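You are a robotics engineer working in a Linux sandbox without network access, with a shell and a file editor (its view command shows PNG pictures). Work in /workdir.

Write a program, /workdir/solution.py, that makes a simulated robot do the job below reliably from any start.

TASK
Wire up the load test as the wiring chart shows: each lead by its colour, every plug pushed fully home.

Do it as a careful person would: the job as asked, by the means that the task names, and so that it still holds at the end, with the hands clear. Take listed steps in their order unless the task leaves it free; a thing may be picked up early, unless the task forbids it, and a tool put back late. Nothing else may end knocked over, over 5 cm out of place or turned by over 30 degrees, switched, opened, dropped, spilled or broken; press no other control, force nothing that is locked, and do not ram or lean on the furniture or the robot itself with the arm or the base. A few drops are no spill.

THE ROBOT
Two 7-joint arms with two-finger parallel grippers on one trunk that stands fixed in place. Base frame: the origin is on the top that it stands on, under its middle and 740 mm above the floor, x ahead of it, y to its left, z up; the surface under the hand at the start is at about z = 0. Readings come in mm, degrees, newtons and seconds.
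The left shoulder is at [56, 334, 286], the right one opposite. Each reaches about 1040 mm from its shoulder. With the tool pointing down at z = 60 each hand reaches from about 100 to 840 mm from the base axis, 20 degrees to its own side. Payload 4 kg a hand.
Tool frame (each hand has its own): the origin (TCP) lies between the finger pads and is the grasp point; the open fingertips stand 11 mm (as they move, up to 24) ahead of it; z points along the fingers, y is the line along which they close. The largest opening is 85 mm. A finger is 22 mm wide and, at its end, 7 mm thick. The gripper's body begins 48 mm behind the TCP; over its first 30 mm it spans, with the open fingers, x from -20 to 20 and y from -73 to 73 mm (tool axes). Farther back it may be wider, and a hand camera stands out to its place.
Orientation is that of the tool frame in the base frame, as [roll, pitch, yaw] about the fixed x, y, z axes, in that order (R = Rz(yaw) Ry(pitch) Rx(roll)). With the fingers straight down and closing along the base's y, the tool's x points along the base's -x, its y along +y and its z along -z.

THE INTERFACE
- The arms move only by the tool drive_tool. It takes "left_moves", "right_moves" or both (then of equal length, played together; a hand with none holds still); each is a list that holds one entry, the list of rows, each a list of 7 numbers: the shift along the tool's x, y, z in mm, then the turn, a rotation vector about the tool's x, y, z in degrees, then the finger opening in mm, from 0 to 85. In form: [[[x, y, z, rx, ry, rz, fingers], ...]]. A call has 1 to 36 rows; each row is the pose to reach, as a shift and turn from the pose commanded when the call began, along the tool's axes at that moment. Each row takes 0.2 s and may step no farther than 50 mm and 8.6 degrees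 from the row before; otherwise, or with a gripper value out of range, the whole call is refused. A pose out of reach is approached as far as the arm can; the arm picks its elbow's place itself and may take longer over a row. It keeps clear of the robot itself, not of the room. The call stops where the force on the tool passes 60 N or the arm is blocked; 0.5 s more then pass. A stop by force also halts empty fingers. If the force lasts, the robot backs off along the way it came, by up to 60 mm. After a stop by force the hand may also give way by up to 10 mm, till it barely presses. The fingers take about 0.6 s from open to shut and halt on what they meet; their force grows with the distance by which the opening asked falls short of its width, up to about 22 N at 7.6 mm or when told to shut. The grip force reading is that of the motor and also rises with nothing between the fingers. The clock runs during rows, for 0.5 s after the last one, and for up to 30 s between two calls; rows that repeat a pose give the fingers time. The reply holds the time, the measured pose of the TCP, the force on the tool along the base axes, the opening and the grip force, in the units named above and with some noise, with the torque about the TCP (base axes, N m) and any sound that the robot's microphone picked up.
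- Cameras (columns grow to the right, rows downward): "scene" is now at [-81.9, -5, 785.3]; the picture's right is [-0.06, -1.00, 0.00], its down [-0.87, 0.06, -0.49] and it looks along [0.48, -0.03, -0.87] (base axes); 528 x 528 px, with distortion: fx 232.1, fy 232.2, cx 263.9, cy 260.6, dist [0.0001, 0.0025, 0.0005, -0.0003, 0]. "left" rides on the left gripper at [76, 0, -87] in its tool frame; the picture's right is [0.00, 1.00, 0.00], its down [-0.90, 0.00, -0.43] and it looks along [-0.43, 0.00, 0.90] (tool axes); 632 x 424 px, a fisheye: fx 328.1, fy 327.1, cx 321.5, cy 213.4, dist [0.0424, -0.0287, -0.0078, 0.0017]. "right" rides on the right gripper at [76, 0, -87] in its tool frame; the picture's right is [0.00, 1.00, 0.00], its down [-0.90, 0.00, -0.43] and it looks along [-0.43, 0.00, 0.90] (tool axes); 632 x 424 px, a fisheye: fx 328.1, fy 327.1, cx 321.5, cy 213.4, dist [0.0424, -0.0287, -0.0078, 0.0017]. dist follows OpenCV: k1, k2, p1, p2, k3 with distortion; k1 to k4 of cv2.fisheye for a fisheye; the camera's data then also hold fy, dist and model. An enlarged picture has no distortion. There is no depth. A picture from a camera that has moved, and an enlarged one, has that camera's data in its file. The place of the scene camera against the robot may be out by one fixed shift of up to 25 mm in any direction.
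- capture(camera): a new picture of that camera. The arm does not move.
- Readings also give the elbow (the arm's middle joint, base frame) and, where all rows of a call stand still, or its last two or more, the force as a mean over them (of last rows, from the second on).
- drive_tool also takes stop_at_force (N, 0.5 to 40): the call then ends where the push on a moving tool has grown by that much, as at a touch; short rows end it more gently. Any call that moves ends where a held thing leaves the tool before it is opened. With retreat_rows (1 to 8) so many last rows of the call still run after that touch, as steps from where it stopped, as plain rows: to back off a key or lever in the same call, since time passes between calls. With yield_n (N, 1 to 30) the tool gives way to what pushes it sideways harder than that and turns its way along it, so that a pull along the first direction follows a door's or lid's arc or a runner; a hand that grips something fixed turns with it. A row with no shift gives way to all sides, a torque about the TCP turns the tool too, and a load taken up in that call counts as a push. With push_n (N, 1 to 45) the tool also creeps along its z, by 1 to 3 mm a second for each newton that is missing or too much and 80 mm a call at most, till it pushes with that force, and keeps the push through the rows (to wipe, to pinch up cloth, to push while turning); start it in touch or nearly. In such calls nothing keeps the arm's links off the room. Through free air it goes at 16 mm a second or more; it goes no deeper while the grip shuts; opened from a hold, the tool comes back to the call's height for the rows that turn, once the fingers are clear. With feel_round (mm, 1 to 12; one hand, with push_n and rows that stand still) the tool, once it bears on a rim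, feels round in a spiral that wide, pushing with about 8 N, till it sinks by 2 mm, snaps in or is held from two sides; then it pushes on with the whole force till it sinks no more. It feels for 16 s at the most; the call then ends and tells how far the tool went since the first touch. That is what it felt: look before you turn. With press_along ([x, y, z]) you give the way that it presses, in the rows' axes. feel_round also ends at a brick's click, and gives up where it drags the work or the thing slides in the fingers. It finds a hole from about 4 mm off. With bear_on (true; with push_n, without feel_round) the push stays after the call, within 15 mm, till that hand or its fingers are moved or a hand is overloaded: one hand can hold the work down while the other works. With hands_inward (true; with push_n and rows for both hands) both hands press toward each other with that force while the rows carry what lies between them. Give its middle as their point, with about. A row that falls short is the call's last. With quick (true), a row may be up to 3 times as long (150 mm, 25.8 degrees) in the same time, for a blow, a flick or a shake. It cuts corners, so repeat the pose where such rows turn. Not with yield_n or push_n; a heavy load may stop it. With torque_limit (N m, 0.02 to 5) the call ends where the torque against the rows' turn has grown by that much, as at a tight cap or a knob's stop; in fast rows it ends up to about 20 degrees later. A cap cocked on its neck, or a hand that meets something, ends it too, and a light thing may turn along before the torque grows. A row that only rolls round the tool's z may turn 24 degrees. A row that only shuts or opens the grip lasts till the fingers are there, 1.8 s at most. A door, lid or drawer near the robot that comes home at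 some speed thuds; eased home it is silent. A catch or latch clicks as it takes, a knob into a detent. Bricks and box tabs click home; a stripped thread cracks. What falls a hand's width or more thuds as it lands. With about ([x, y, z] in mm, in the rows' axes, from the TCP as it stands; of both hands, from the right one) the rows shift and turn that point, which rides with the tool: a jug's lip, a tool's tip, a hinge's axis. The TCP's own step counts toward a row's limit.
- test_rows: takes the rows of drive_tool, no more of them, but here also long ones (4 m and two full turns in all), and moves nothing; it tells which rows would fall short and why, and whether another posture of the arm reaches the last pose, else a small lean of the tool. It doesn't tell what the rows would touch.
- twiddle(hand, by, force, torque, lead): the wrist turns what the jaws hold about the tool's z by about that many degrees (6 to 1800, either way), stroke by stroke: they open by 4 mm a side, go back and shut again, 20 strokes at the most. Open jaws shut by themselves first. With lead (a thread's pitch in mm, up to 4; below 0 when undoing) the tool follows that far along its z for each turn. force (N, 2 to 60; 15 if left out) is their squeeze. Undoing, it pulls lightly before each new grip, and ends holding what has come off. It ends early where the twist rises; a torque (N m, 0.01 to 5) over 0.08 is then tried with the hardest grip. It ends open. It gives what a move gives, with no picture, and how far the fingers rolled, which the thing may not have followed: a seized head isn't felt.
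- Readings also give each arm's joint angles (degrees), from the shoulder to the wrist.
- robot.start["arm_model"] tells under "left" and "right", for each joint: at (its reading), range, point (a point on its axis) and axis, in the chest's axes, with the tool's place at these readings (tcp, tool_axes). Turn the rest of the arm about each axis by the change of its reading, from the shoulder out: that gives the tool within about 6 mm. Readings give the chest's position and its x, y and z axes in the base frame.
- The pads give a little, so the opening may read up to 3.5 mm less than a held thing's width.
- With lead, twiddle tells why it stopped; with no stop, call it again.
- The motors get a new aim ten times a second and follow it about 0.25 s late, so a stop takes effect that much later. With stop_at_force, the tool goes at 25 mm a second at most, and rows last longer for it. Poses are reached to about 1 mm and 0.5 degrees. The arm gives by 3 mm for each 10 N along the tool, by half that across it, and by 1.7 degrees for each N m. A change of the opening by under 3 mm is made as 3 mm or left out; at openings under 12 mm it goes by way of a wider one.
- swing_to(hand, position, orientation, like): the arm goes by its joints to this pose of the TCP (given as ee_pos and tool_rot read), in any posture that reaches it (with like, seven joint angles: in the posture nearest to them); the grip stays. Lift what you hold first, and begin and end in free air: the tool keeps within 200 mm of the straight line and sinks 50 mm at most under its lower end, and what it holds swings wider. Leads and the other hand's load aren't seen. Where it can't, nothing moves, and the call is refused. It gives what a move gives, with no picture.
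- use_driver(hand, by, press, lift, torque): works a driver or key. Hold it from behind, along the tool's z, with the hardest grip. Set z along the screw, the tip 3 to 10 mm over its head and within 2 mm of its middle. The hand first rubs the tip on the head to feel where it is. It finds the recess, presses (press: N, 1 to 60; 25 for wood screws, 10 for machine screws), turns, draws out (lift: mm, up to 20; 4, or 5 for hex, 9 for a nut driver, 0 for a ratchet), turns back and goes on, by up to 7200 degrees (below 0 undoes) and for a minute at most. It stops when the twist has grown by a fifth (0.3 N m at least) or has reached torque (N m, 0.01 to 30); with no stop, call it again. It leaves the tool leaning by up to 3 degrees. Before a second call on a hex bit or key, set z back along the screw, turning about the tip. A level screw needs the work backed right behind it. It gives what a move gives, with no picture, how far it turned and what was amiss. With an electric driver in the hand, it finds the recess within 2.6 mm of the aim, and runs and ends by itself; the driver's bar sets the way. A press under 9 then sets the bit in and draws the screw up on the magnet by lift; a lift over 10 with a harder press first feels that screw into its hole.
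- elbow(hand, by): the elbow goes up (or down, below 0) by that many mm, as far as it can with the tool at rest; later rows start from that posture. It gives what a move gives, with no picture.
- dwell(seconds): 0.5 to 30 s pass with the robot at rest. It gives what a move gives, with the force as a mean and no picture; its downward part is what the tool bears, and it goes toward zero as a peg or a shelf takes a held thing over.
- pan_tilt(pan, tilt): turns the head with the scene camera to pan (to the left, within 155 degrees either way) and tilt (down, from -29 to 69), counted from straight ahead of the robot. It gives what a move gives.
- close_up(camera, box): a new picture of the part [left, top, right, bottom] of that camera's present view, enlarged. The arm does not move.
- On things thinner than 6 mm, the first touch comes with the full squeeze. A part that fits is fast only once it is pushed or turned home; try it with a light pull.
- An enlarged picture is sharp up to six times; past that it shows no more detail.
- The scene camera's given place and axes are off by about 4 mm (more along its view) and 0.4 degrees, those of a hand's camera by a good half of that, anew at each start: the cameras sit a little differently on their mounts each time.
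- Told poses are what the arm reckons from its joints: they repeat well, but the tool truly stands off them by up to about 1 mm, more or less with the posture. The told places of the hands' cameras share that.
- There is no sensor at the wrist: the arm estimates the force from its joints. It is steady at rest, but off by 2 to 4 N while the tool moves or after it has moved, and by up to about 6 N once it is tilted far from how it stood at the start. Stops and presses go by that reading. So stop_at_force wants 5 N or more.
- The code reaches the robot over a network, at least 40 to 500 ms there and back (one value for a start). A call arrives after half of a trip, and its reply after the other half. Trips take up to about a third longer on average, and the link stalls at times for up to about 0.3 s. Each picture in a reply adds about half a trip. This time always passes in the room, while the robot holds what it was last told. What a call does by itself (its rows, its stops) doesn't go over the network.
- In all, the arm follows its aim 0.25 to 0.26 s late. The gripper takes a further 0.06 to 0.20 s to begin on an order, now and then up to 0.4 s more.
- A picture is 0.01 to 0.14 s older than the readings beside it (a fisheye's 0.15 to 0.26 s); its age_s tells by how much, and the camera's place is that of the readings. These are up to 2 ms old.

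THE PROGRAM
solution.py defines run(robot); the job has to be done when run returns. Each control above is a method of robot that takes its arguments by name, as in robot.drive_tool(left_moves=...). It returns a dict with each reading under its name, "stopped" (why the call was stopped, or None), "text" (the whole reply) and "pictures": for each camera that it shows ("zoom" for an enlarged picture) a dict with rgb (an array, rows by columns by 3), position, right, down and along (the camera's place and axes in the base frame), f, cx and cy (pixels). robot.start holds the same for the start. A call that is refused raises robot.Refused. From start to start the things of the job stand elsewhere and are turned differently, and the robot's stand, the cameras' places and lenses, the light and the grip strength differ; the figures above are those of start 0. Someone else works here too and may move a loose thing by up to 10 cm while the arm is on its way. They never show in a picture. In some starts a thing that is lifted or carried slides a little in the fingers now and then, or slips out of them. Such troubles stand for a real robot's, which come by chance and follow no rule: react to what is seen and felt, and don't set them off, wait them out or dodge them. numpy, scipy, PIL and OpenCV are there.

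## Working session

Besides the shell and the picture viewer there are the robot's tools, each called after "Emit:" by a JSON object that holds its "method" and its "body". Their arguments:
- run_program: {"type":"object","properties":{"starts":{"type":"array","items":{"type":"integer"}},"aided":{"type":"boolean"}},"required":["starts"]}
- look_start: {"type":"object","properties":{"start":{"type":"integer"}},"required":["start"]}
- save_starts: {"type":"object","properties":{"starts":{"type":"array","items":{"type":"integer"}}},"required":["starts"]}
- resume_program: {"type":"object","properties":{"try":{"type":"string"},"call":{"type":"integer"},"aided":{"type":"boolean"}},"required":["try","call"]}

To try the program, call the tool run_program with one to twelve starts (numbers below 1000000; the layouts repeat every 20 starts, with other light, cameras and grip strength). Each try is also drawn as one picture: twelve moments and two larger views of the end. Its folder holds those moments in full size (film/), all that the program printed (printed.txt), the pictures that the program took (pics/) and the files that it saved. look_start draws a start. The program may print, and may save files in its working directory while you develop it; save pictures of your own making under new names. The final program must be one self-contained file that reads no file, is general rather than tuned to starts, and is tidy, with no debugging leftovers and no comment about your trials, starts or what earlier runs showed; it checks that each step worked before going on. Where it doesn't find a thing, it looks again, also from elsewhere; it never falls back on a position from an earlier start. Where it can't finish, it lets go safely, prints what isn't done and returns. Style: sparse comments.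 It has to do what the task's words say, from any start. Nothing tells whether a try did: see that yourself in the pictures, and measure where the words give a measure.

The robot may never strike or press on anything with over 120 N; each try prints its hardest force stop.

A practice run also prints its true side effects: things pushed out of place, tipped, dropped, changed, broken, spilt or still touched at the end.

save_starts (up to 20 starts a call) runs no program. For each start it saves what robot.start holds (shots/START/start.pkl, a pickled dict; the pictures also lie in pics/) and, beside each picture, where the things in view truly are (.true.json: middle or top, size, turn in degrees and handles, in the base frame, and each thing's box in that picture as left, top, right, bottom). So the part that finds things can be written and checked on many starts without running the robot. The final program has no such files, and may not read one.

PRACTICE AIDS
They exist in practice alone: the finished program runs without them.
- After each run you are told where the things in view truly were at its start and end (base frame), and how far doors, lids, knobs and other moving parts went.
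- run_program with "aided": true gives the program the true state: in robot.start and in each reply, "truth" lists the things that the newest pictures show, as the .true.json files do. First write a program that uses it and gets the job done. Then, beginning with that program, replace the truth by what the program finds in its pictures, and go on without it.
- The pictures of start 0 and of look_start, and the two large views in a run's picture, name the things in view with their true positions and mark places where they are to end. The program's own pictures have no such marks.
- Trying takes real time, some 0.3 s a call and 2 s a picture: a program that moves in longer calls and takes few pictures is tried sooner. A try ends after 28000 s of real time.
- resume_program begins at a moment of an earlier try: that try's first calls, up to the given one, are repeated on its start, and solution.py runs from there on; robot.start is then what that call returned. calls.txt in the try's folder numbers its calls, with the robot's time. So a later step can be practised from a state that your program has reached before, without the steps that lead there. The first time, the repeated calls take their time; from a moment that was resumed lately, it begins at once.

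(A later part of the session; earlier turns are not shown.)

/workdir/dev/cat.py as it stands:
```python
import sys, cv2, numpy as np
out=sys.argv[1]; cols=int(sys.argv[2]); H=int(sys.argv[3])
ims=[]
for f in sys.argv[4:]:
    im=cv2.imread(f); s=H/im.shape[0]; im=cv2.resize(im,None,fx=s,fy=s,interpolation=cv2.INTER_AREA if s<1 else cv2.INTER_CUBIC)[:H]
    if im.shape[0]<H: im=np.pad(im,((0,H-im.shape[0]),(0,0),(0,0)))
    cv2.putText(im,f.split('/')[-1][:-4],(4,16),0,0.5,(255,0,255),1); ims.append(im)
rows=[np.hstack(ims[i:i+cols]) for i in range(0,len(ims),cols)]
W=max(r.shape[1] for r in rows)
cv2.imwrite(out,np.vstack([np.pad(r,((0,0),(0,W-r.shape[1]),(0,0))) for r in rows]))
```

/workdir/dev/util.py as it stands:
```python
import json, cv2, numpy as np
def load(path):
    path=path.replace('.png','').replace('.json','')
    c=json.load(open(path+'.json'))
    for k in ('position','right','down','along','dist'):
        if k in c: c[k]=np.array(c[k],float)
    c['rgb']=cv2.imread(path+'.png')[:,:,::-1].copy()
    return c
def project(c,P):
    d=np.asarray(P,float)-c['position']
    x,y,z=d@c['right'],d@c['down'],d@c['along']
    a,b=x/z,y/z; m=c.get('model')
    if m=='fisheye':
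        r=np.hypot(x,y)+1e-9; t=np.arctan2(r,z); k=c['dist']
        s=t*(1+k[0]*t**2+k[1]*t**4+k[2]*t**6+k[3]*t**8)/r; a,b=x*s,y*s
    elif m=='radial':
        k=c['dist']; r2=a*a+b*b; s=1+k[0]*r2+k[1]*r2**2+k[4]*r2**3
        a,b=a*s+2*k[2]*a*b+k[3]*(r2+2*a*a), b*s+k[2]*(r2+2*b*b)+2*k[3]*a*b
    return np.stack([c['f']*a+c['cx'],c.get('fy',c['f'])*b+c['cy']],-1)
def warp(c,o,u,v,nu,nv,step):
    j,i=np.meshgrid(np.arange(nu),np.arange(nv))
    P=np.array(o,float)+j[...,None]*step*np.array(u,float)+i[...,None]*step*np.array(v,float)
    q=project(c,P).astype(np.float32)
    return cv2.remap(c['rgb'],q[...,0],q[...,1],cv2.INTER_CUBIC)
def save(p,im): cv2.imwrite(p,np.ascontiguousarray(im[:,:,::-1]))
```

View /workdir/dev/m0.png

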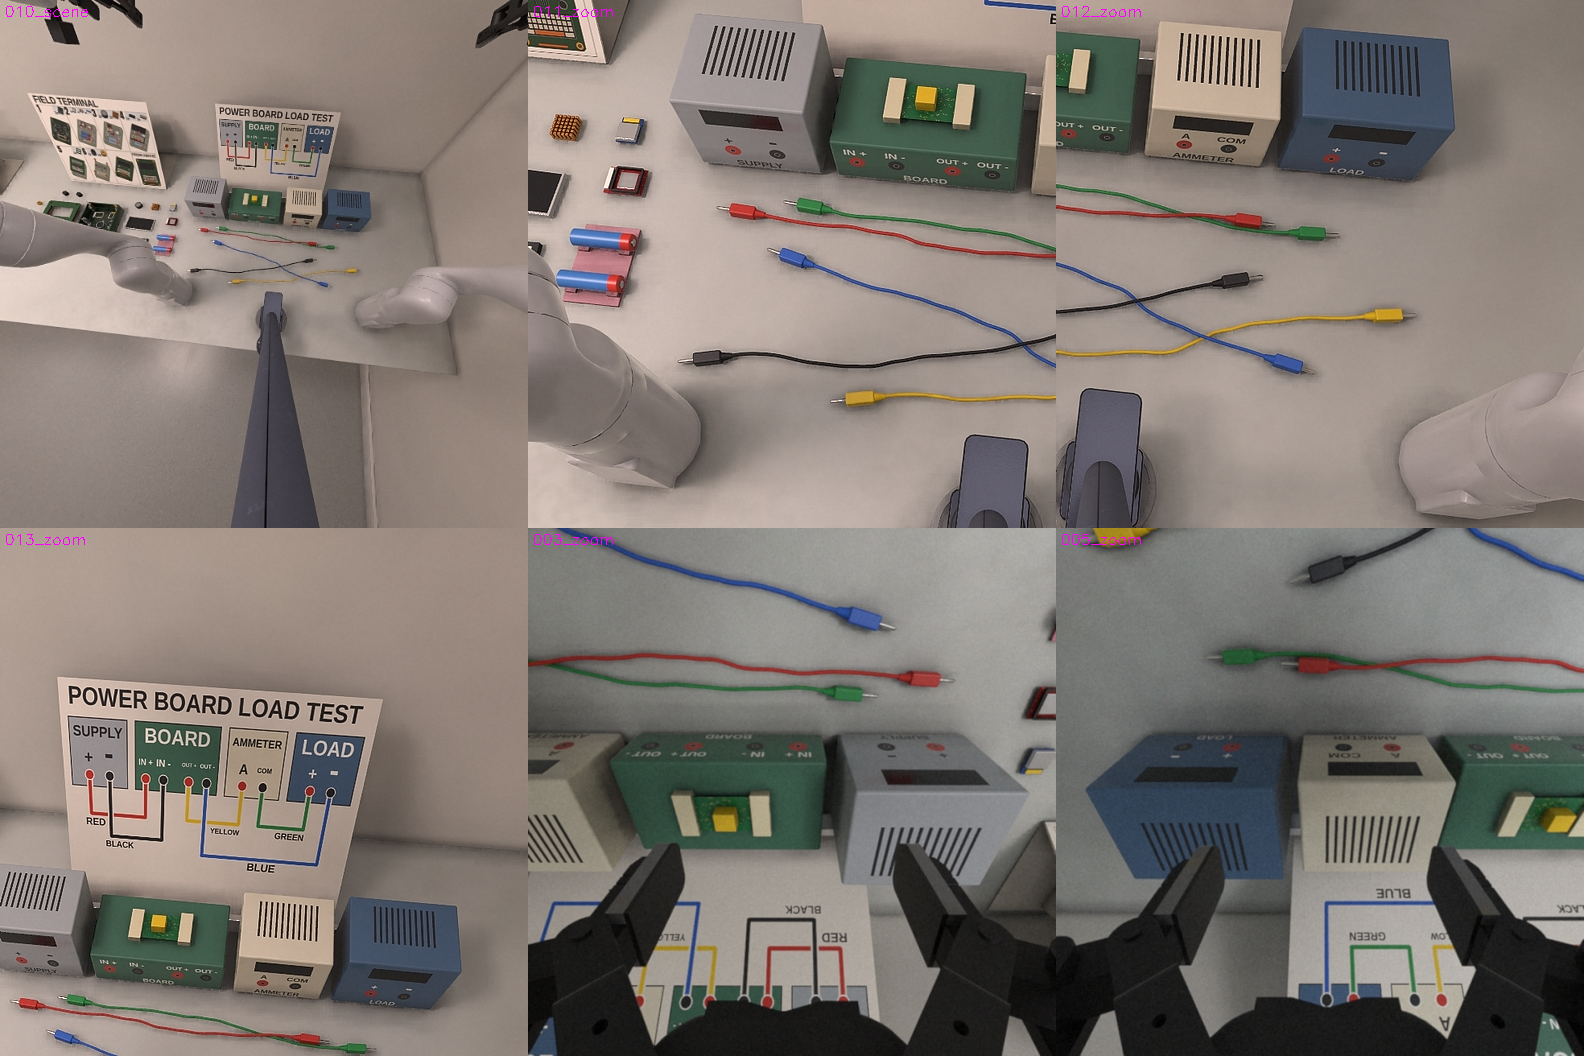

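```bash
cd /workdir; python dev/cat.py dev/m0.png 4 360 $(ls runs/005_start{21,23,24,25,26,27,30,31}/pics/011_zoom.png 2>/dev/null); python dev/cat.py dev/m1.png 4 400 runs/006_start2/pics/{014,025,028,061,075,099,103,106}_zoom.png
```

```text
(no output)
```

View /workdir/dev/m0.png

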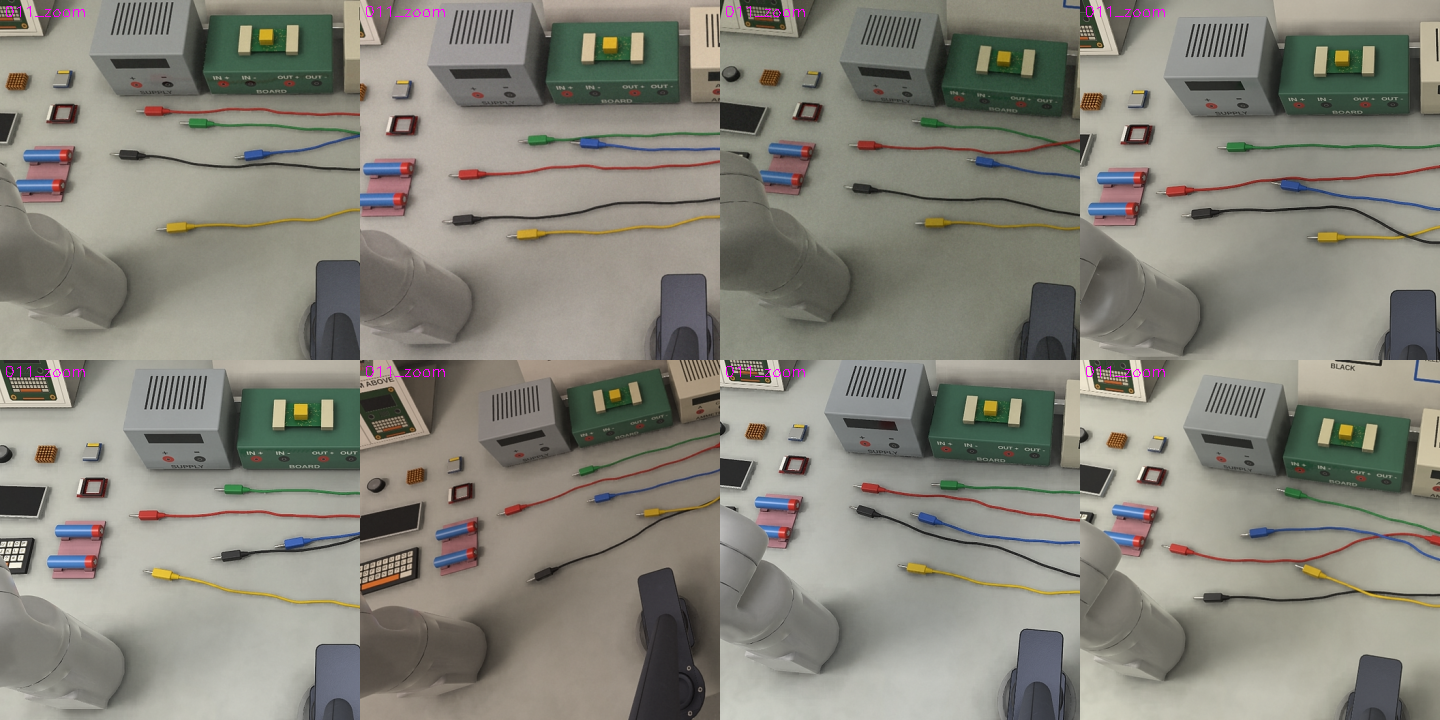

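View /workdir/dev/m1.png

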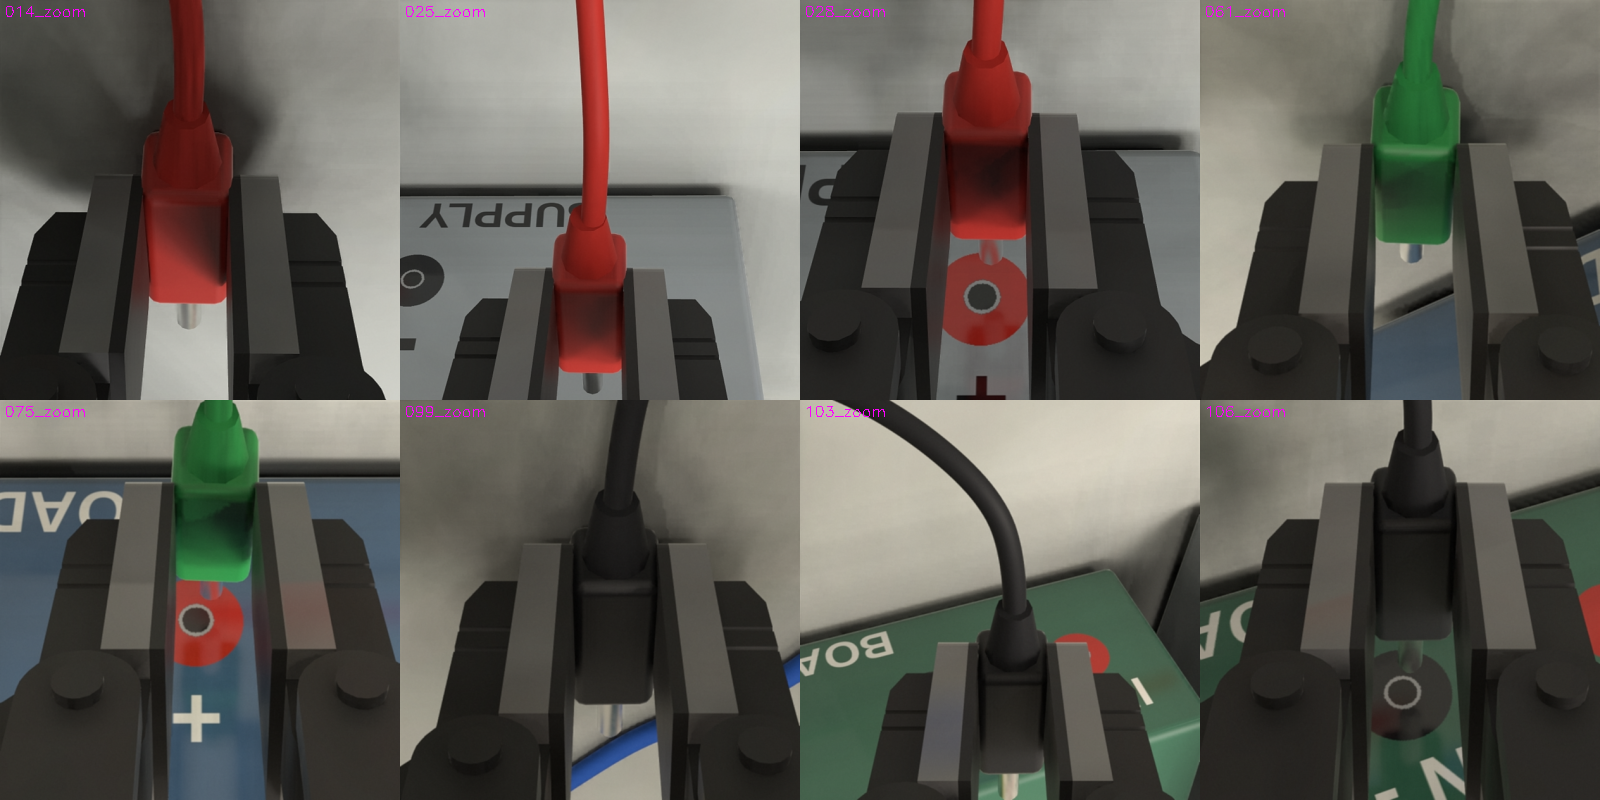

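```bash
cd /workdir; python - <<'E'
import pickle,json,numpy as np
d=pickle.load(open('shots/0/start.pkl','rb'))
print([k for k in d])
for j in d['arm_model']['left']['joints'] if 'joints' in d['arm_model']['left'] else d['arm_model']['left'].items(): print(j)
print({k:(v if k!='rgb' else v.shape) for k,v in d['pictures']['left'].items()})
print(json.load(open('runs/005_start20/pics/011_zoom.json')))
print(json.load(open('runs/006_start2/pics/028_zoom.json')))
E
ls runs/005_start{22,28,29}/pics | grep png | tr '\n' ' '; grep -n "heard\|stopp" runs/006_start2/printed.txt | cut -c1-420 | head -8; head -c 600 runs/006_start2/calls.txt
```

```text
['stopped', 'text', 'clock', 'left_ee_pos', 'left_tool_rot', 'left_wrist_force', 'left_torque', 'left_finger_gap', 'left_grip_force', 'left_joint angles', 'left_elbow', 'right_ee_pos', 'right_tool_rot', 'right_wrist_force', 'right_torque', 'right_finger_gap', 'right_grip_force', 'right_joint angles', 'right_elbow', 'chest position', 'chest axes', 'head pan, tilt', 'pictures', 'arm_model']
('at', [-46.49, 31.47, -86.2, 81.51, 31.57, 95.2, 144.09])
('range', [[-175.0, 175.0], [-126.0, 126.0], [-175.0, 175.0], [2.0, 145.0], [-175.0, 175.0], [-117.0, 117.0], [-175.0, 175.0]])
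('point', [[60.0, 330.0, -128.3], [56.1, 333.7, 0.0], [127.1, 417.7, 179.5], [199.3, 493.1, 362.2], [364.1, 367.4, 384.7], [449.5, 305.5, 394.4], [449.6, 305.3, 226.9]])
('axis', [[0.0, 0.0, -1.0], [-0.7252, 0.6885, 0.0], [0.3594, 0.3786, 0.8529], [0.5379, 0.6629, -0.5209], [0.8073, -0.583, 0.0917], [0.5854, 0.8107, 0.0005], [0.0012, -0.0002, -1.0]])
('slides', [False, False, False, False, False, False, False])
('tcp', [449.8, 305.3, 84.9])
('tool_axes', [[-1.0, -0.0013, -0.0012], [-0.0013, 1.0, -0.0002], [0.0012, -0.0002, -1.0]])
{'position': array([374.1, 305.2, 458.3]), 'right': array([-0.0015,  1.    , -0.0015]), 'down': array([0.9024, 0.002 , 0.431 ]), 'along': array([ 4.310e-01, -7.000e-04, -9.024e-01]), 'f': 328.1, 'cx': 321.5, 'cy': 213.4, 'fy': 327.1, 'dist': array([ 0.0424, -0.0287, -0.0078,  0.0017]), 'model': 'fisheye', 'age_s': 0.211, 'rgb': (424, 632, 3)}
{'position': [-94.9, 7.0, 775.5], 'right': [0.106, -0.9944, 0.0], 'down': [-0.9268, -0.0988, -0.3624], 'along': [0.3603, 0.0384, -0.932], 'f': 793.9, 'cx': 432.8, 'cy': 322.7, 'age_s': 0.099}
{'position': [193.2, 310.9, 110.6], 'right': [-0.0005, 1.0, 0.0022], 'down': [0.6728, -0.0013, 0.7399], 'along': [0.7399, 0.0018, -0.6728], 'f': 1500.1, 'cx': 323.2, 'cy': 15.9, 'age_s': 0.195}
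000_left.png 000_right.png 000_scene.png 002_left.png 003_zoom.png 004_right.png 005_zoom.png 008_zoom.png 009_zoom.png 011_scene.png 012_zoom.png 013_zoom.png 014_zoom.png 000_left.png 000_right.png 000_scene.png 002_left.png 003_zoom.png 004_right.png 005_zoom.png 008_zoom.png 009_zoom.png 010_scene.png 011_zoom.png 012_zoom.png 013_zoom.png 000_left.png 000_right.png 000_scene.png 002_left.png 003_zoom.png 004_right.png 005_zoom.png 008_zoom.png 009_zoom.png 010_scene.png 011_zoom.png 012_zoom.png 013_zoom.png 22:36.7 [45] enter r [-8.7  0.8 -1.3] [306.4, 312.8, 57.1] F [-0.6, 0.3, -0.1] g 12.2 q [ 71  65 -20  52  43  68  83] sw 20 ["stopped in row 6 (right hand): the force on the tool changed by as much as was asked; the commanded pose now lies on the row's line, as far along as the tool got"]
30:44.2 [58] pull r [11.7 -0.1 -0.3] [332.8, 316.9, 59.2] F [-0.1, 0.7, -1.2] g 12.2 q [ 69  65 -20  50  43  67  85] sw 21 ["stopped in row 7 (right hand): the force on the tool changed by as much as was asked; the commanded pose now lies on the row's line, as far along as the tool got"]
58:86.8 [119] enter l [-10.5  -1.1   0.5] [324.7, -209.6, 63.6] F [-1.5, -1.7, -1.1] g 12.2 q [ 71  51 -11  83  49  51  68] sw 10 ["stopped in row 6 (left hand): the force on the tool changed by as much as was asked; the commanded pose now lies on the row's line, as far along as the tool got"]
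60:92.4 [130] press24 l None [350.6, -211.2, 63.5] F [-3.6, -0.6, -0.6] g 12.2 q [ 61  54 -19  75  41  56  84] sw 16 ['the left tool went since the first touch: [21.9, -1.8, -0.4]', 'heard: snap', 'stopped in row 5 (left hand): it sank and bears again, or is held from two sides; the commanded pose is now the measured one']
78:120.0 [176] enter l [-13.   -1.1   0.1] [344.1, 126.3, 57.0] F [-3.2, -1.0, -1.5] g 12.2 q [ 52  36  -8 123  50  41  80] sw 6 ['heard: snap', "stopped in row 13 (left hand): the force on the tool changed by as much as was asked; the commanded pose now lies on the row's line, as far along as the tool got"]
1 1.6 s drive_tool
2 6.0 s swing_to
3 7.4 s drive_tool
4 10.2 s swing_to
5 10.3 s capture
6 13.4 s swing_to
7 14.9 s drive_tool
8 15.0 s close_up
9 17.1 s drive_tool
10 17.1 s close_up
11 18.2 s drive_tool
12 18.2 s close_up
13 19.5 s drive_tool
14 23.2 s drive_tool
15 24.8 s dwell
16 24.9 s capture
17 25.0 s close_up
18 26.9 s drive_tool
19 26.9 s capture
20 31.2 s drive_tool
21 31.3 s capture
22 31.4 s close_up
23 33.2 s drive_tool
24 34.4 s drive_tool
25 34.6 s close_up
26 36.7 s drive_tool
27 36.7 s capture
28 38.4 s drive_tool
29 38.5 s capture
30 40.1 s drive_tool
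31 40.2 s capture
32 41
```

```bash
cd /workdir; cat > dev/t3.py <<'E'
import sys,glob,json; sys.path.insert(0,'dev')
from util import *
import matplotlib; matplotlib.use('Agg')
E
python -c "import matplotlib" ; cat > dev/t3.py <<'E'
import sys,glob,json; sys.path.insert(0,'dev')
from util import *
np.set_printoptions(precision=2,suppress=True,linewidth=200)
out={}
for s in range(20,32):
    d=f'runs/005_start{s}'; T=json.load(open(d+'/truth.json')); T=T['things'] if isinstance(T,dict) else T
    for n in ('002_left','004_right'):
        c=load(f'{d}/pics/{n}'); top=warp(c,(100,c['position'][1]-150,0),(0,1,0),(1,0,0),150,100,2)
        tab=np.median(top.reshape(-1,3),0)
        for t in T:
            if 'plug' in t['name']:
                q=project(c,np.array(t['centre'])+[0,-3*np.sign(t['centre'][1]),3]).round().astype(int)
                if 20<q[0]<610 and 5<q[1]<250:
                    v=np.median(c['rgb'][q[1]-2:q[1]+3,q[0]-2:q[0]+3].reshape(-1,3),0)/tab
                    out.setdefault(t['name'],[]).append(v)
    print(s,tab,end=' ')
print()
for k,v in out.items():
    v=np.array(v); m=v.max(1); r=v/m[:,None]; print(k,len(v),'V',np.percentile(m,[0,50,100]),'lo',np.percentile(r,10,axis=0),'med',np.median(r,0),'hi',np.percentile(r,90,axis=0))
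c=load('runs/006_start2/pics/075_zoom'); im=c['rgb']; print('load',im[560,40],im[600,300],'ring',im[390,340],'green',im[150,340],im[230,320],im[60,350],'table',im[30,60])
c=load('runs/006_start2/pics/106_zoom'); im=c['rgb']; print('board',im[200,40],im[560,330],'ring',im[500,370],'metal',im[436,320],'hole',im[462,320],'plug',im[300,340],im[100,340],'table',im[30,60])
E
python dev/t3.py
```

```text
20 [0. 0. 0.] 21 [0. 0. 0.] 22 [0. 0. 0.] 23 [0. 0. 0.] 24 [0. 0. 0.] 25 [0. 0. 0.] 26 [0. 0. 0.] 27 [0. 0. 0.] 28 [0. 0. 0.] 29 [0. 0. 0.] 30 [0. 0. 0.] 31 [0. 0. 0.] 
red plug 35 V [nan nan nan] lo [nan nan nan] med [nan nan nan] hi [nan nan nan]
black plug 10 V [nan nan nan] lo [nan nan nan] med [nan nan nan] hi [nan nan nan]
green plug 37 V [nan nan nan] lo [nan nan nan] med [nan nan nan] hi [nan nan nan]
blue plug 27 V [nan nan nan] lo [nan nan nan] med [nan nan nan] hi [nan nan nan]
yellow plug 3 V [nan nan nan] lo [nan nan nan] med [nan nan nan] hi [nan nan nan]
load [50 48 43] [ 74  91 105] ring [162  60  51] green [30 70 35] [34 86 48] [ 41 106  52] table [156 153 141]
board [113 111 101] [52 74 58] ring [51 50 45] metal [114 111 104] hole [50 46 41] plug [34 32 29] [34 33 33] table [116 114 103]Traceback (most recent call last):
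  File "<string>", line 1, in <module>
    import matplotlib
ModuleNotFoundError: No module named 'matplotlib'
/workdir/dev/t3.py:14: RuntimeWarning: divide by zero encountered in divide
  v=np.median(c['rgb'][q[1]-2:q[1]+3,q[0]-2:q[0]+3].reshape(-1,3),0)/tab
/workdir/dev/t3.py:19: RuntimeWarning: invalid value encountered in divide
  v=np.array(v); m=v.max(1); r=v/m[:,None]; print(k,len(v),'V',np.percentile(m,[0,50,100]),'lo',np.percentile(r,10,axis=0),'med',np.median(r,0),'hi',np.percentile(r,90,axis=0))
numpy/lib/_function_base_impl.py:4671: RuntimeWarning: invalid value encountered in subtract
  diff_b_a = subtract(b, a)
```

```bash
cd /workdir; sed -i "s/tab=np.median(top.reshape(-1,3),0)/top=top.reshape(-1,3); tab=np.median(top[top.sum(1)>0],0)/; s/(100,c\['position'\]\[1\]-150,0)/(190,c['position'][1]-150,0)/; s/150,100,2)/150,60,2)/" dev/t3.py; python dev/t3.py 2>&1 | head -7
```

```text
20 [109. 111. 109.] 21 [108. 106.  98.] 22 [126. 117. 106.] 23 [148. 144. 137.] 24 [108. 102.  89.] 25 [115. 118. 110.] 26 [126. 124. 117.] 27 [86. 84. 78.] 28 [157. 145. 126.] 29 [101.  99.  91.] 30 [124. 122. 114.] 31 [112. 114. 108.] 
red plug 35 V [0.66 1.01 1.32] lo [1.   0.29 0.25] med [1.   0.34 0.31] hi [1.   0.47 0.46]
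black plug 10 V [0.22 0.26 0.63] lo [0.96 0.96 1.  ] med [0.98 0.97 1.  ] hi [0.99 1.   1.  ]
green plug 37 V [0.48 0.79 1.21] lo [0.4  1.   0.56] med [0.45 1.   0.59] hi [0.49 1.   0.62]
blue plug 27 V [0.94 1.15 1.46] lo [0.3 0.5 1. ] med [0.39 0.55 1.  ] hi [0.44 0.59 1.  ]
yellow plug 3 V [1.05 1.22 1.23] lo [1.   0.82 0.18] med [1.   0.82 0.22] hi [1.   0.83 0.32]
load [50 48 43] [ 74  91 105] ring [162  60  51] green [30 70 35] [34 86 48] [ 41 106  52] table [156 153 141]
```

```bash
cd /workdir; cat > dev/see.py <<'E'
"""Wires the load test as its chart shows: each lead by its colour, every plug pushed home."""
from collections import Counter, namedtuple
from itertools import product

import cv2
import numpy as np
from scipy.optimize import minimize
from scipy.spatial.transform import Rotation

X, Y, Z = np.eye(3)

# Sizes in mm. A plug's own axes: x toward the pin, origin in the middle of its body.
BODY, SIDE, TIP, RELIEF = 14.0, 6.0, 30.0, 24.0
SOCKET_Z = 36.0
Unit = namedtuple("Unit", "name sockets width height")
UNITS = (Unit("supply", (0, 1), 135, 116), Unit("board", (2, 3, 4, 5), 190, 90),
         Unit("ammeter", (6, 7), 130, 101), Unit("load", (8, 9), 150, 111))
TINTS = {"red": (1, .34, .31), "yellow": (1, .82, .22), "green": (.45, 1, .59), "blue": (.39, .55, 1)}
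COLOURS = (*TINTS, "black")


def unit(v):
    return v / np.linalg.norm(v, axis=-1, keepdims=True)


def wrap(angle):
    return (angle + 180) % 360 - 180


def ramp(v, low, high):
    return np.clip((v - low) / (high - low), 0, 1)


def flat(heading):
    a = np.radians(heading)
    return np.stack([np.cos(a), np.sin(a), 0 * a], -1)


def attitude(heading, pitch=0, roll=0):
    """Axes of something that points along heading, is rolled about that line and pitched up."""
    return Rotation.from_euler("yxz", [-pitch, roll, heading], degrees=True).as_matrix()


# ---------------------------------------------------------------- pictures

class View:
    def __init__(self, picture, shift=0):
        self.picture = picture
        self.rgb = picture["rgb"].astype(np.float32)
        self.position = np.array(picture["position"], float) + shift
        self.axes = np.array([picture[k] for k in ("right", "down", "along")], float)

    def project(self, points):
        p = self.picture
        local = (np.asarray(points) - self.position) @ self.axes.T
        plane = local[..., :2] / np.maximum(local[..., 2:], 1)
        if p.get("model") == "fisheye":
            radius = np.linalg.norm(plane, axis=-1, keepdims=True) + 1e-9
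            angle = np.arctan(radius)
            plane = plane / radius * angle * np.polyval([*p["dist"][::-1], 1], angle ** 2)
        return plane * p["f"] + (p["cx"], p["cy"])

    def sample(self, grid):
        """The colours at a grid of places, below zero where they are out of view."""
        pixels = self.project(grid).astype(np.float32)
        rgb = cv2.remap(self.rgb, pixels, None, cv2.INTER_LINEAR, borderMode=cv2.BORDER_REPLICATE)
        rgb[((pixels < 0) | (pixels > np.array(self.rgb.shape[1::-1]) - 1)).any(-1)] = -1
        return rgb

    def slide(self, point, axis, level):
        """Where the line of sight through point meets the plane axis = level."""
        ray = point - self.position
        return self.position + ray * (level - self.position @ axis) / (ray @ axis)


def grid(origin, rows, row_steps, columns, column_steps):
    return origin + np.multiply.outer(row_steps, rows)[:, None] + np.multiply.outer(column_steps, columns)


def read(image, places):
    """Values of an image at (row, column) places."""
    cells = np.clip(np.rint(places).astype(int), 0, np.array(image.shape) - 1)
    return image[cells[..., 0], cells[..., 1]]


def peaks(score, floor, apart):
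    top = cv2.dilate(score, np.ones((2 * apart + 1,) * 2, np.uint8))
    found = []
    for cell in sorted(np.argwhere((score >= top) & (score > floor)), key=lambda c: -score[tuple(c)]):
        if all(np.abs(cell - other).max() > apart for other in found):
            found.append(cell)
    return found


def chroma(rgb):
    log = np.log(np.maximum(rgb, 0) + .03)
    return log - log.mean(-1, keepdims=True)


def white_of(rgb):
    """The colour of the plain grey that fills most of the picture."""
    seen = rgb[rgb[..., 0] >= 0]
    plain = seen[(np.ptp(seen, axis=1) < .35 * seen.max(1)) & (seen.max(1) > np.percentile(seen.max(1), 40))]
    return np.median(plain if len(plain) else seen, axis=0)


def likeness(rgb, colour, around=1.0):
    """0 to 1 for each pixel. rgb is divided by white; black is judged against the brightness around."""
    c = chroma(rgb)
    if colour == "black":
        dark = ramp(rgb.max(-1) / around, .62, .36) * ramp(np.linalg.norm(c, axis=-1), .4, .25)
        return np.float32(dark * (rgb[..., 0] >= 0))
    tint = chroma(np.array(TINTS[colour]))
    depth = c @ tint / (tint @ tint)
    return np.float32(ramp(depth, .2, .75) * ramp(unit(c + 1e-6) @ unit(tint), .86, .93))


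def surroundings(rgb, width):
    light = cv2.blur(np.float32(rgb.max(-1)), (3, 3))
    return np.maximum(cv2.morphologyEx(light, cv2.MORPH_CLOSE, np.ones((width, width), np.uint8)), .05)


# ---------------------------------------------------------------- chart and sockets

def read_chart(view, middle):
    """The colour of the line under each of the ten terminals, from left to right."""
    votes = Counter()
    for slope in (0, -.03, .03, -.06, .06):
        rgb = view.sample(grid(middle + 150 * X, Z, np.arange(60, 300., 1.5), -Y + slope * Z, np.arange(-330, 330., .7)))
        rgb /= white_of(rgb)
        around = surroundings(rgb, 25)
        maps = np.array([likeness(rgb, colour, around) for colour in COLOURS])
        kinds = np.where(maps.max(0) > .4, maps.argmax(0), -1)
        for row in kinds:
            edges = np.flatnonzero(np.diff(np.r_[0, row >= 0, 0]))
            lines = [np.bincount(row[a:b]).argmax() for a, b in zip(edges[::2], edges[1::2]) if 3 <= b - a <= 14]
            for first in range(len(lines) - 9):
                ten = lines[first:first + 10]
                if all(ten.count(k) == 2 for k in range(len(COLOURS))):
                    votes[tuple(COLOURS[k] for k in ten)] += 1
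    (best, count), (_, other) = (votes.most_common(2) + [(None, 0)] * 2)[:2]
    return best if count >= 6 and count > 3 * other else None


def ring_match(image, step, bands):
    """Weighted means over the circular bands (inner, outer, weight) about each pixel."""
    reach = int(max(band[1] for band in bands) / step) + 1
    radius = np.hypot(*np.mgrid[-reach:reach + 1, -reach:reach + 1]) * step
    kernel = 0
    for inner, outer, weight in bands:
        band = ramp(radius, inner - step / 2, inner + step / 2) * ramp(radius, outer + step / 2, outer - step / 2)
        kernel = kernel + weight * band / band.sum()
    return cv2.filter2D(np.float32(image), -1, np.float32(kernel), borderType=cv2.BORDER_REPLICATE)


def ring_scores(view, places, step):
    """How well a red and a black socket ring fit at each place of an upright grid."""
    rgb = view.sample(places)
    unseen = ring_match(rgb[..., 0] < 0, step, [(-1, 10, 1)]) > .02
    c = chroma(rgb / 100)
    red = ramp(c[..., 0] - c[..., 1:].max(-1), .15, .6)
    pale = np.log(np.maximum(rgb.max(-1), 0) + 5) + np.linalg.norm(c, axis=-1)
    scores = (ring_match(red, step, [(4.2, 8, 1), (9.3, 12, -1), (-1, 2.5, -.3)]),
              ring_match(pale, step, [(4.2, 8, -1.3), (9.3, 11.5, 1), (2.3, 3.5, .3)]))
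    return [np.where(unseen, 0, score) for score in scores]


def find_pairs(view, faces):
    """Socket pairs (red, then black on its right) on upright faces near the given x, best first."""
    step, found = .5, []
    for face in faces:
        places = grid(face * X + SOCKET_Z * Z, Z, np.arange(-50, 50, step), Y, np.arange(-500, 500, step))
        red, black = ring_scores(view, places, step)
        for row, column in peaks(red, .35, 20):
            top, left = max(row - 10, 0), max(column - 112, 0)
            window = black[top:row + 11, left:max(column - 70, 1)]
            cell = np.add(np.unravel_index(window.argmax(), window.shape), (top, left))
            pair = np.array([view.slide(places[tuple(c)], Z, SOCKET_Z) for c in ((row, column), cell)])
            if window.max() > .15:
                found.append((red[row, column] + min(window.max(), .5), pair))
    pairs = []
    for _, pair in sorted(found, key=lambda f: -f[0]):
        if all(np.linalg.norm(pair[0] - other[0]) > 30 for other in pairs):
            pairs.append(pair)
    return pairs


# ---------------------------------------------------------------- plugs

Plug = namedtuple("Plug", "colour at heading score")


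class Table:
    """The table from above, a pixel to the millimetre, as one likeness map for each colour."""

    def __init__(self, views, low, high):
        self.low = np.array(low, float)
        self.places = grid(np.r_[low, SIDE], X, np.arange(high[0] - low[0]), Y, np.arange(high[1] - low[1]))
        rgb = np.full(self.places.shape, -1, np.float32)
        for view in views:
            rgb = np.where(rgb < 0, view.sample(self.places), rgb)
        self.white = white_of(rgb)
        self.rgb = rgb / self.white
        around = surroundings(self.rgb, 31)
        self.maps = {colour: likeness(self.rgb, colour, around) for colour in COLOURS}

    def blank(self, mask):
        for image in self.maps.values():
            image[mask] = 0

    def plugs(self, colour):
        """Places that look like a plug with a cord, best first."""
        image = cv2.GaussianBlur(self.maps[colour], (0, 0), .7)
        headings, ahead, aside = np.array(list(product(range(0, 360, 6), range(-12, 13, 2), (-2, 0, 2)))).T
        along, across = flat(headings)[:, :2], flat(headings + 90)[:, :2]
        found = []
        for cell in peaks(cv2.GaussianBlur(image, (0, 0), 4), .5, 8):
            middles = cell + ahead[:, None] * along + aside[:, None] * across

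            def mean(xs, ys):
                x, y = np.array(list(product(xs, ys))).T[:, :, None, None]
                return read(image, middles + x * along + y * across).mean(0)

            body = range(-12, 13, 3)
            tail = np.max([mean((-30, -33, -36), (y,)) for y in range(-6, 7, 2)], axis=0)
            score = (mean(body, (-4, -2, 2, 4)) + .3 * mean((-17, -20, -23), (0,)) + .3 * tail
                     - np.maximum(mean(body, (-9,)), mean(body, (9,))) - .5 * mean((-23, -27, -31), (-7, 7))
                     - .5 * mean((19, 23), (-4, 4)) - .5 * mean((22, 28, 34), (0,))) / 1.6
            best = score.argmax()
            found.append(Plug(colour, np.r_[middles[best] + self.low, SIDE], float(headings[best]), score[best]))
        plugs = []
        for plug in sorted(found, key=lambda p: -p.score):
            if plug.score > .45 and all(np.linalg.norm(plug.at - other.at) > 13 for other in plugs):
                plugs.append(plug)
        return plugs


def plug_parts():
    corners = np.array(list(product((-1, 1), repeat=3)))
    body = np.vstack([corners * (np.array([BODY, SIDE, SIDE]) - 1 + axis) for axis in (X, Y, Z, np.full(3, .58))])
    rim = flat(np.arange(0, 360, 20.))[:, [2, 0, 1]]
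    return body, np.vstack([rim * 4.8 - BODY * X, rim * 3 - RELIEF * X])


PLUG_PARTS = plug_parts()


def outline(view, at, axes):
    mask = np.zeros(view.rgb.shape[:2], np.uint8)
    for part in PLUG_PARTS:
        corners = np.int32(16 * view.project(at + part @ axes.T))
        cv2.fillConvexPoly(mask, cv2.convexHull(corners), 255, cv2.LINE_8, 4)
    return mask


def fit_outline(view, evidence, place, steps, spread=np.inf):
    """The changes, fed to place(), at which the plug's outline covers most evidence; and how well it does."""
    area = np.count_nonzero(outline(view, *place(np.zeros(len(steps)))))

    def cover(change):
        mask = outline(view, *place(change))
        return cv2.mean(evidence, mask)[0] * cv2.countNonZero(mask) / max(area, 1)

    change = np.zeros(len(steps))
    for size in (1, -.5):
        simplex = np.vstack([change, change + size * np.diag(steps)])
        change = minimize(lambda c: .002 * np.sum((c / spread) ** 2) - cover(c), change, method="Nelder-Mead",
                          options=dict(initial_simplex=simplex, xatol=.03, fatol=1e-4)).x
    return change, cover(change)
E
cat > dev/t4.py <<'E'
import sys,glob,json,time; sys.path.insert(0,'dev')
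from util import load,save
from see import *
np.set_printoptions(precision=1,suppress=True,linewidth=200)
ims=[]
for s in range(20,32):
    d=f'runs/005_start{s}'; T=json.load(open(d+'/truth2.json')); T=T['things'] if isinstance(T,dict) else T
    z=sorted(glob.glob(d+'/pics/*zoom.png'))
    t0=time.time()
    hand=[p for n in z[:2] for p in find_pairs(View(load(n)),(300,345,390))]
    sc=[View(load(n)) for n in z[-3:-1]]
    pairs=[]
    for v in sc:
        for p in find_pairs(v,(280,340,400)):
            if all(np.linalg.norm(p[0]-o[0])>30 for o in pairs): pairs.append(p)
    pairs.sort(key=lambda p:-p[0,1]); t1=time.time()
    A=[];b=[]
    for p in hand:
        q=min(pairs,key=lambda q:np.linalg.norm(q-p))
        if np.linalg.norm(q[0]-p[0])<45:
            for u,w in zip(p,q):
                e=unit(w-sc[0].position); M=np.eye(3)-np.outer(e,e); A.append(M); b.append(M@(u-sc[0].position))
    sh=np.linalg.lstsq(np.vstack(A),np.hstack(b),rcond=None)[0]
    res=np.abs(np.vstack(A)@sh-np.hstack(b)).max()
    S=np.vstack(pairs); 
    ch=read_chart(View(load(z[-1]),sh),S.mean(0)*[1,1,0]); t2=time.time()
    tb=Table([View(load(n),sh) for n in z[-3:-1]],(-40,-520),(400,500))
    tb.blank(tb.places[...,0]>np.median([p[0,0] for p in hand])-4)
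    msg=''
    for c in COLOURS:
        P=tb.plugs(c); tr=[np.array(t['centre']) for t in T if t['name']==c+' plug']
        msg+=' '+c[:3]+''.join(' %.2f/%.0f'%(p.score,min(np.linalg.norm((p.at+3*flat(p.heading)-t)[:2]) for t in tr)) for p in P)
    print(s,len(hand),len(pairs),sh,round(res,1),ch and ''.join(c[0] if c!='black' else 'k' for c in ch),msg,'%.1f %.1f %.1f'%(t1-t0,t2-t1,time.time()-t2))
    if s in(20,22): print(np.array(sorted(hand,key=lambda p:-p[0,1]))[:,:,:2].reshape(-1,4))
E
python dev/t4.py
```

```text
20 6 5 [ 15.5   8.6 -20.2] 3.6 rkrkybyggb  red 0.95/1 0.94/3 yel 0.98/2 0.97/0 gre 0.94/1 0.92/2 blu 0.97/1 0.97/2 0.48/229 bla 0.93/0 0.92/232 0.74/4 7.5 0.9 1.3
[[ 367.   308.   367.2  260.7]
 [ 367.4  173.   367.1  130.1]
 [ 368.5   73.9  368.5   31.5]
 [ 367.1   69.5  366.8   26.9]
 [ 368.5  -52.5  368.7 -100.5]
 [ 368.9 -210.5  369.1 -258.5]]
21 6 5 [-14.7   0.5 -17.4] 1.5 rkrkybyggb  red 0.88/2 0.79/2 yel 0.96/3 0.96/2 gre 0.95/2 0.90/3 blu 0.89/3 0.87/2 0.50/332 0.46/297 bla 0.92/2 0.89/2 6.5 1.1 1.1
22 6 5 [ -1.7  13.  -16.1] 1.4 rkrkybyggb  red 0.89/2 0.86/1 yel 0.98/0 0.97/1 gre 0.87/3 0.82/3 blu 0.94/1 0.88/1 0.59/305 0.45/272 bla 0.92/0 0.91/3 6.3 1.2 1.2
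[[ 345.2  311.8  345.6  263.5]
 [ 367.4  175.2  367.4  132.7]
 [ 370.5   73.5  370.5   31.4]
 [ 367.1   72.4  366.8   29.8]
 [ 370.3  -52.9  370.3 -101. ]
 [ 370.3 -211.6  370.3 -260.1]]
23 6 5 [ -7.1 -16.2  -4.8] 1.7 rkrkybyggb  red 0.93/3 0.92/5 yel 0.96/5 0.96/3 gre 0.91/5 0.91/3 blu 0.93/5 0.81/1 0.46/324 0.46/303 bla 0.92/5 0.87/6 5.8 1.0 1.4
24 6 6 [  2.1  12.6 -10.1] 4.1 rkrkybyggb  red 0.90/2 0.89/1 yel 0.97/2 0.96/3 gre 0.90/3 0.89/4 blu 0.91/3 0.90/4 0.48/309 0.46/340 bla 0.96/3 0.92/2 5.5 1.3 1.3
25 5 5 [ 16.2  -5.5 -10.2] 4.1 rkrkybyggb  red 0.95/0 0.94/0 yel 0.98/1 0.98/1 gre 0.94/2 0.92/1 blu 0.97/1 0.97/1 bla 0.92/2 0.89/3 6.5 1.1 1.3
26 6 5 [ 2.7 -2.2 -8.9] 2.6 rkrkybyggb  red 0.92/1 0.91/2 yel 0.98/4 0.97/2 gre 0.90/3 0.80/1 blu 0.95/4 0.93/3 0.47/313 bla 0.93/5 0.86/3 0.78/295 0.71/295 6.5 1.4 1.3
27 5 5 [  0.1 -12.7 -19.3] 3.5 rkrkybyggb  red 0.92/3 0.91/3 0.46/75 yel 0.91/1 0.88/482 0.86/3 gre 0.91/4 0.86/3 blu 0.94/2 0.90/1 0.49/288 0.45/252 bla 0.97/3 0.88/2 0.73/221 0.58/253 6.3 1.1 1.3Traceback (most recent call last):
  File "/workdir/dev/t4.py", line 23, in <module>
    sh=np.linalg.lstsq(np.vstack(A),np.hstack(b),rcond=None)[0]
                       ~~~~~~~~~^^^
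    return _nx.concatenate(arrs, 0, dtype=dtype, casting=casting)
           ~~~~~~~~~~~~~~~^^^^^^^^^^^^^^^^^^^^^^^^^^^^^^^^^^^^^^^
ValueError: need at least one array to concatenate
```

```bash
cd /workdir; python - <<'E'
import re
s=open('dev/t4.py').read()
s=s.replace("for s in range(20,32):","for s in map(int,sys.argv[1:]):")
s=s.replace("    msg=''\n","    msg=''; im=np.uint8(np.clip(tb.rgb*150,0,255)).copy()\n")
s=s.replace("        msg+=","        for p in P:\n            a=(p.at[:2]-tb.low)[::-1]; cv2.circle(im,tuple(map(int,a)),22,(255,0,255),1); cv2.putText(im,'%.2f'%p.score,tuple(map(int,a+15)),0,.45,(255,255,255))\n        msg+=")
s=s.replace("    if s in(20,22)","    ims.append(im)\n    if 0")
s+="\nsave('dev/v.png',np.vstack(ims[:3]))\n"
open('dev/t4.py','w').write(s)
E
python dev/t4.py 20 26 27 29 30 31
```

```text
20 6 5 [ 15.5   8.6 -20.2] 3.6 rkrkybyggb  red 0.95/1 0.94/3 yel 0.98/2 0.97/0 gre 0.94/1 0.92/2 blu 0.97/1 0.97/2 0.48/229 bla 0.93/0 0.92/232 0.74/4 6.2 1.0 1.2
26 6 5 [ 2.7 -2.2 -8.9] 2.6 rkrkybyggb  red 0.92/1 0.91/2 yel 0.98/4 0.97/2 gre 0.90/3 0.80/1 blu 0.95/4 0.93/3 0.47/313 bla 0.93/5 0.86/3 0.78/295 0.71/295 6.5 1.0 1.4
27 5 5 [  0.1 -12.7 -19.3] 3.5 rkrkybyggb  red 0.92/3 0.91/3 0.46/75 yel 0.91/1 0.88/482 0.86/3 gre 0.91/4 0.86/3 blu 0.94/2 0.90/1 0.49/288 0.45/252 bla 0.97/3 0.88/2 0.73/221 0.58/253 6.5 1.2 1.4Traceback (most recent call last):
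  File "/workdir/dev/t4.py", line 23, in <module>
    sh=np.linalg.lstsq(np.vstack(A),np.hstack(b),rcond=None)[0]
                       ~~~~~~~~~^^^
    return _nx.concatenate(arrs, 0, dtype=dtype, casting=casting)
           ~~~~~~~~~~~~~~~^^^^^^^^^^^^^^^^^^^^^^^^^^^^^^^^^^^^^^^
ValueError: need at least one array to concatenate
```

View /workdir/dev/v.png

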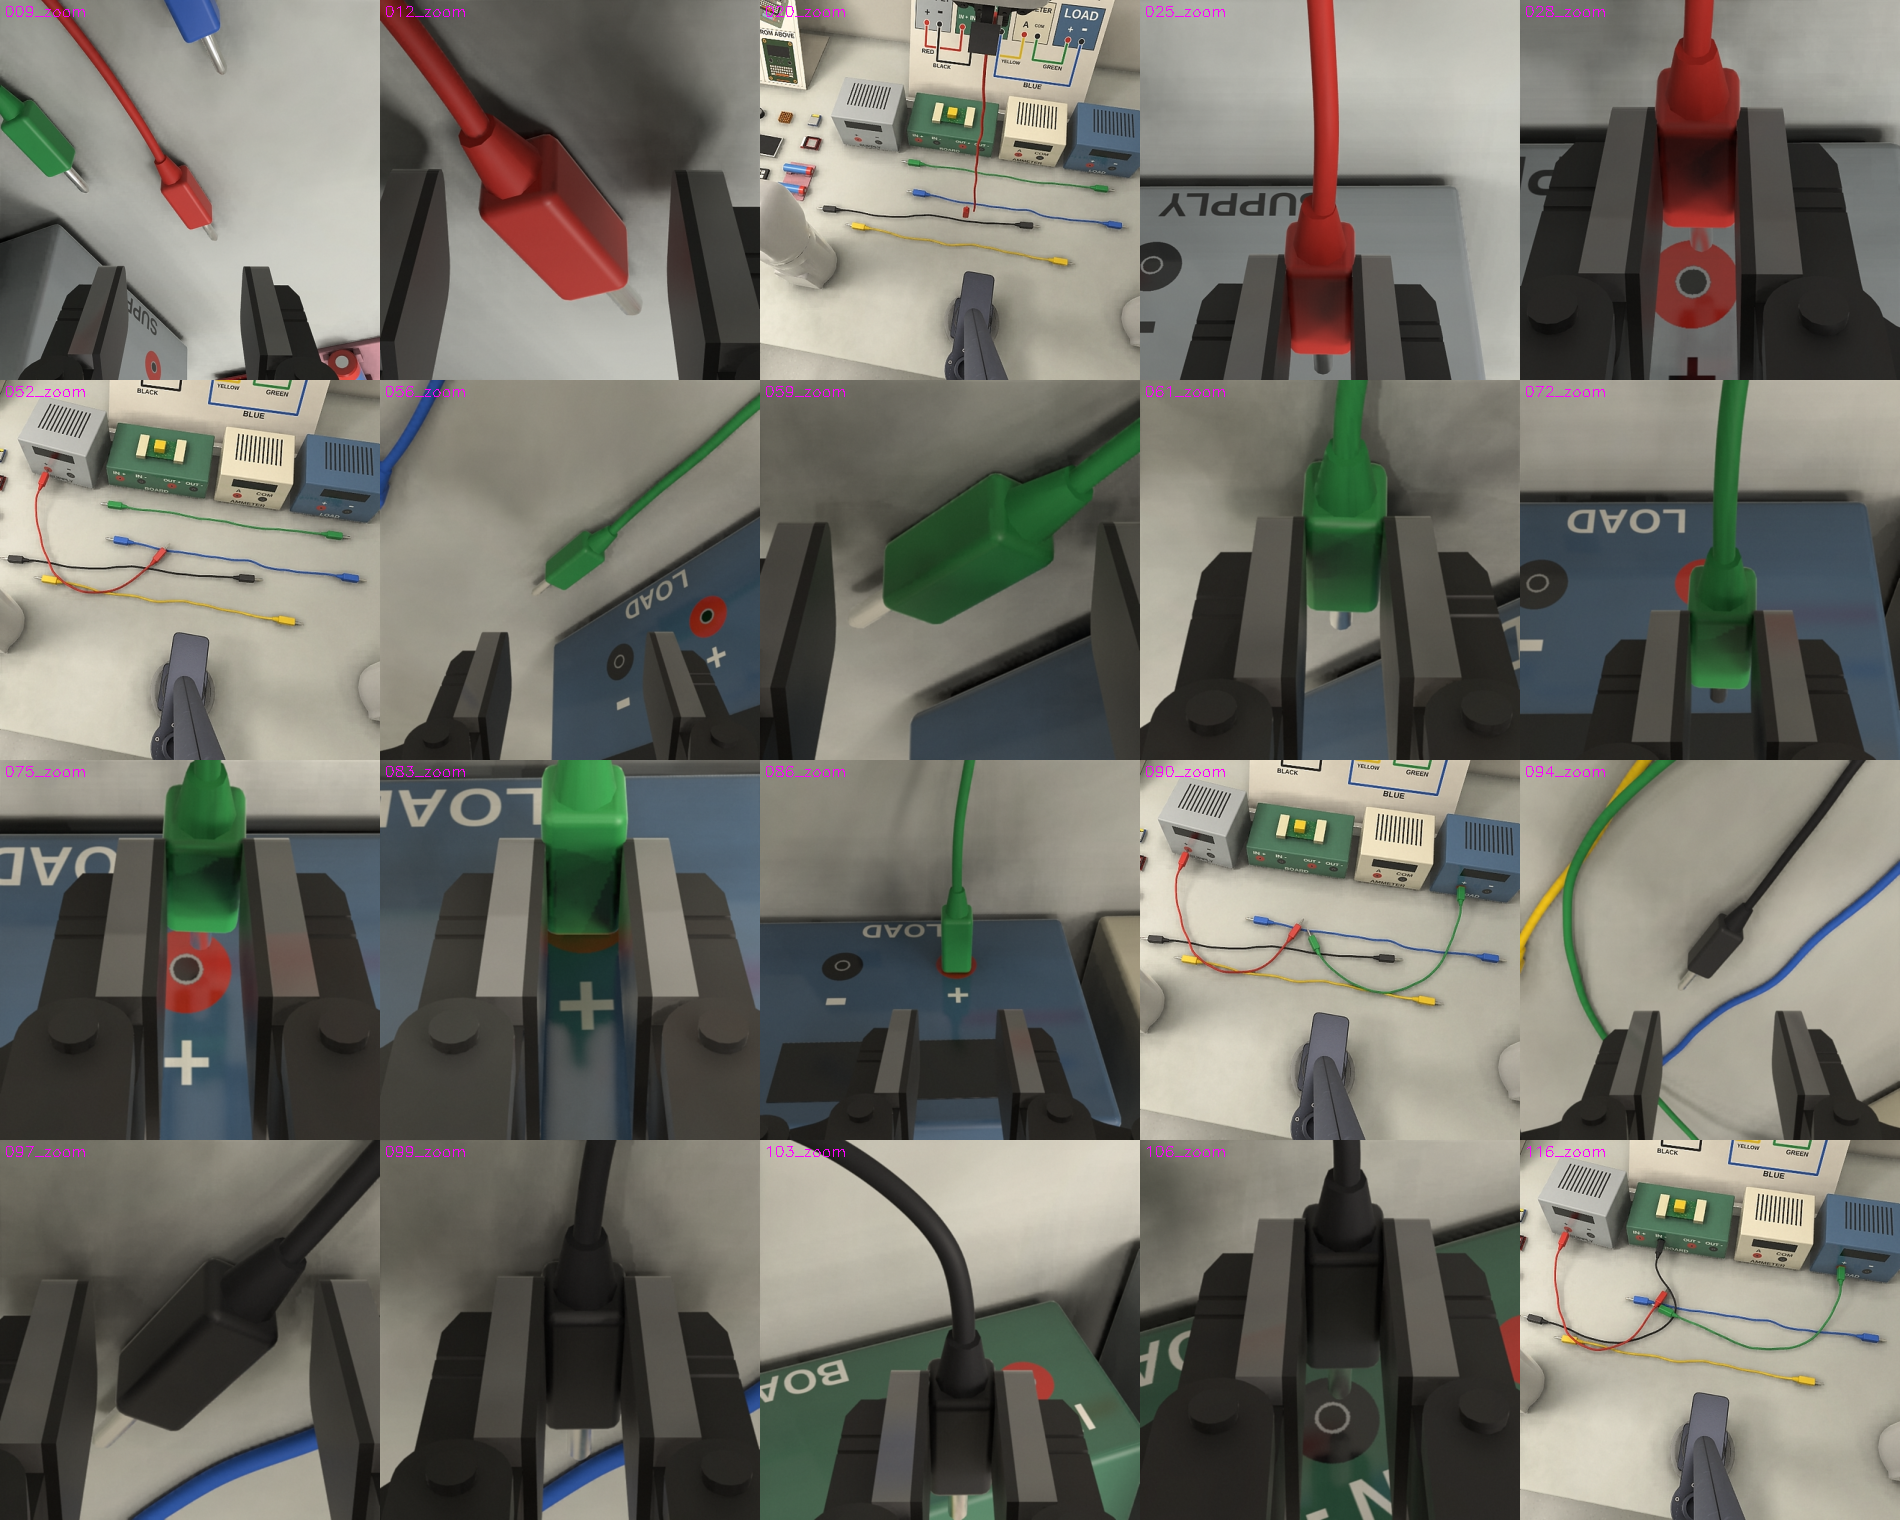

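```bash
cd /workdir; python dev/t4.py 20 26 27 >/dev/null && echo ok
```

```text
ok
```

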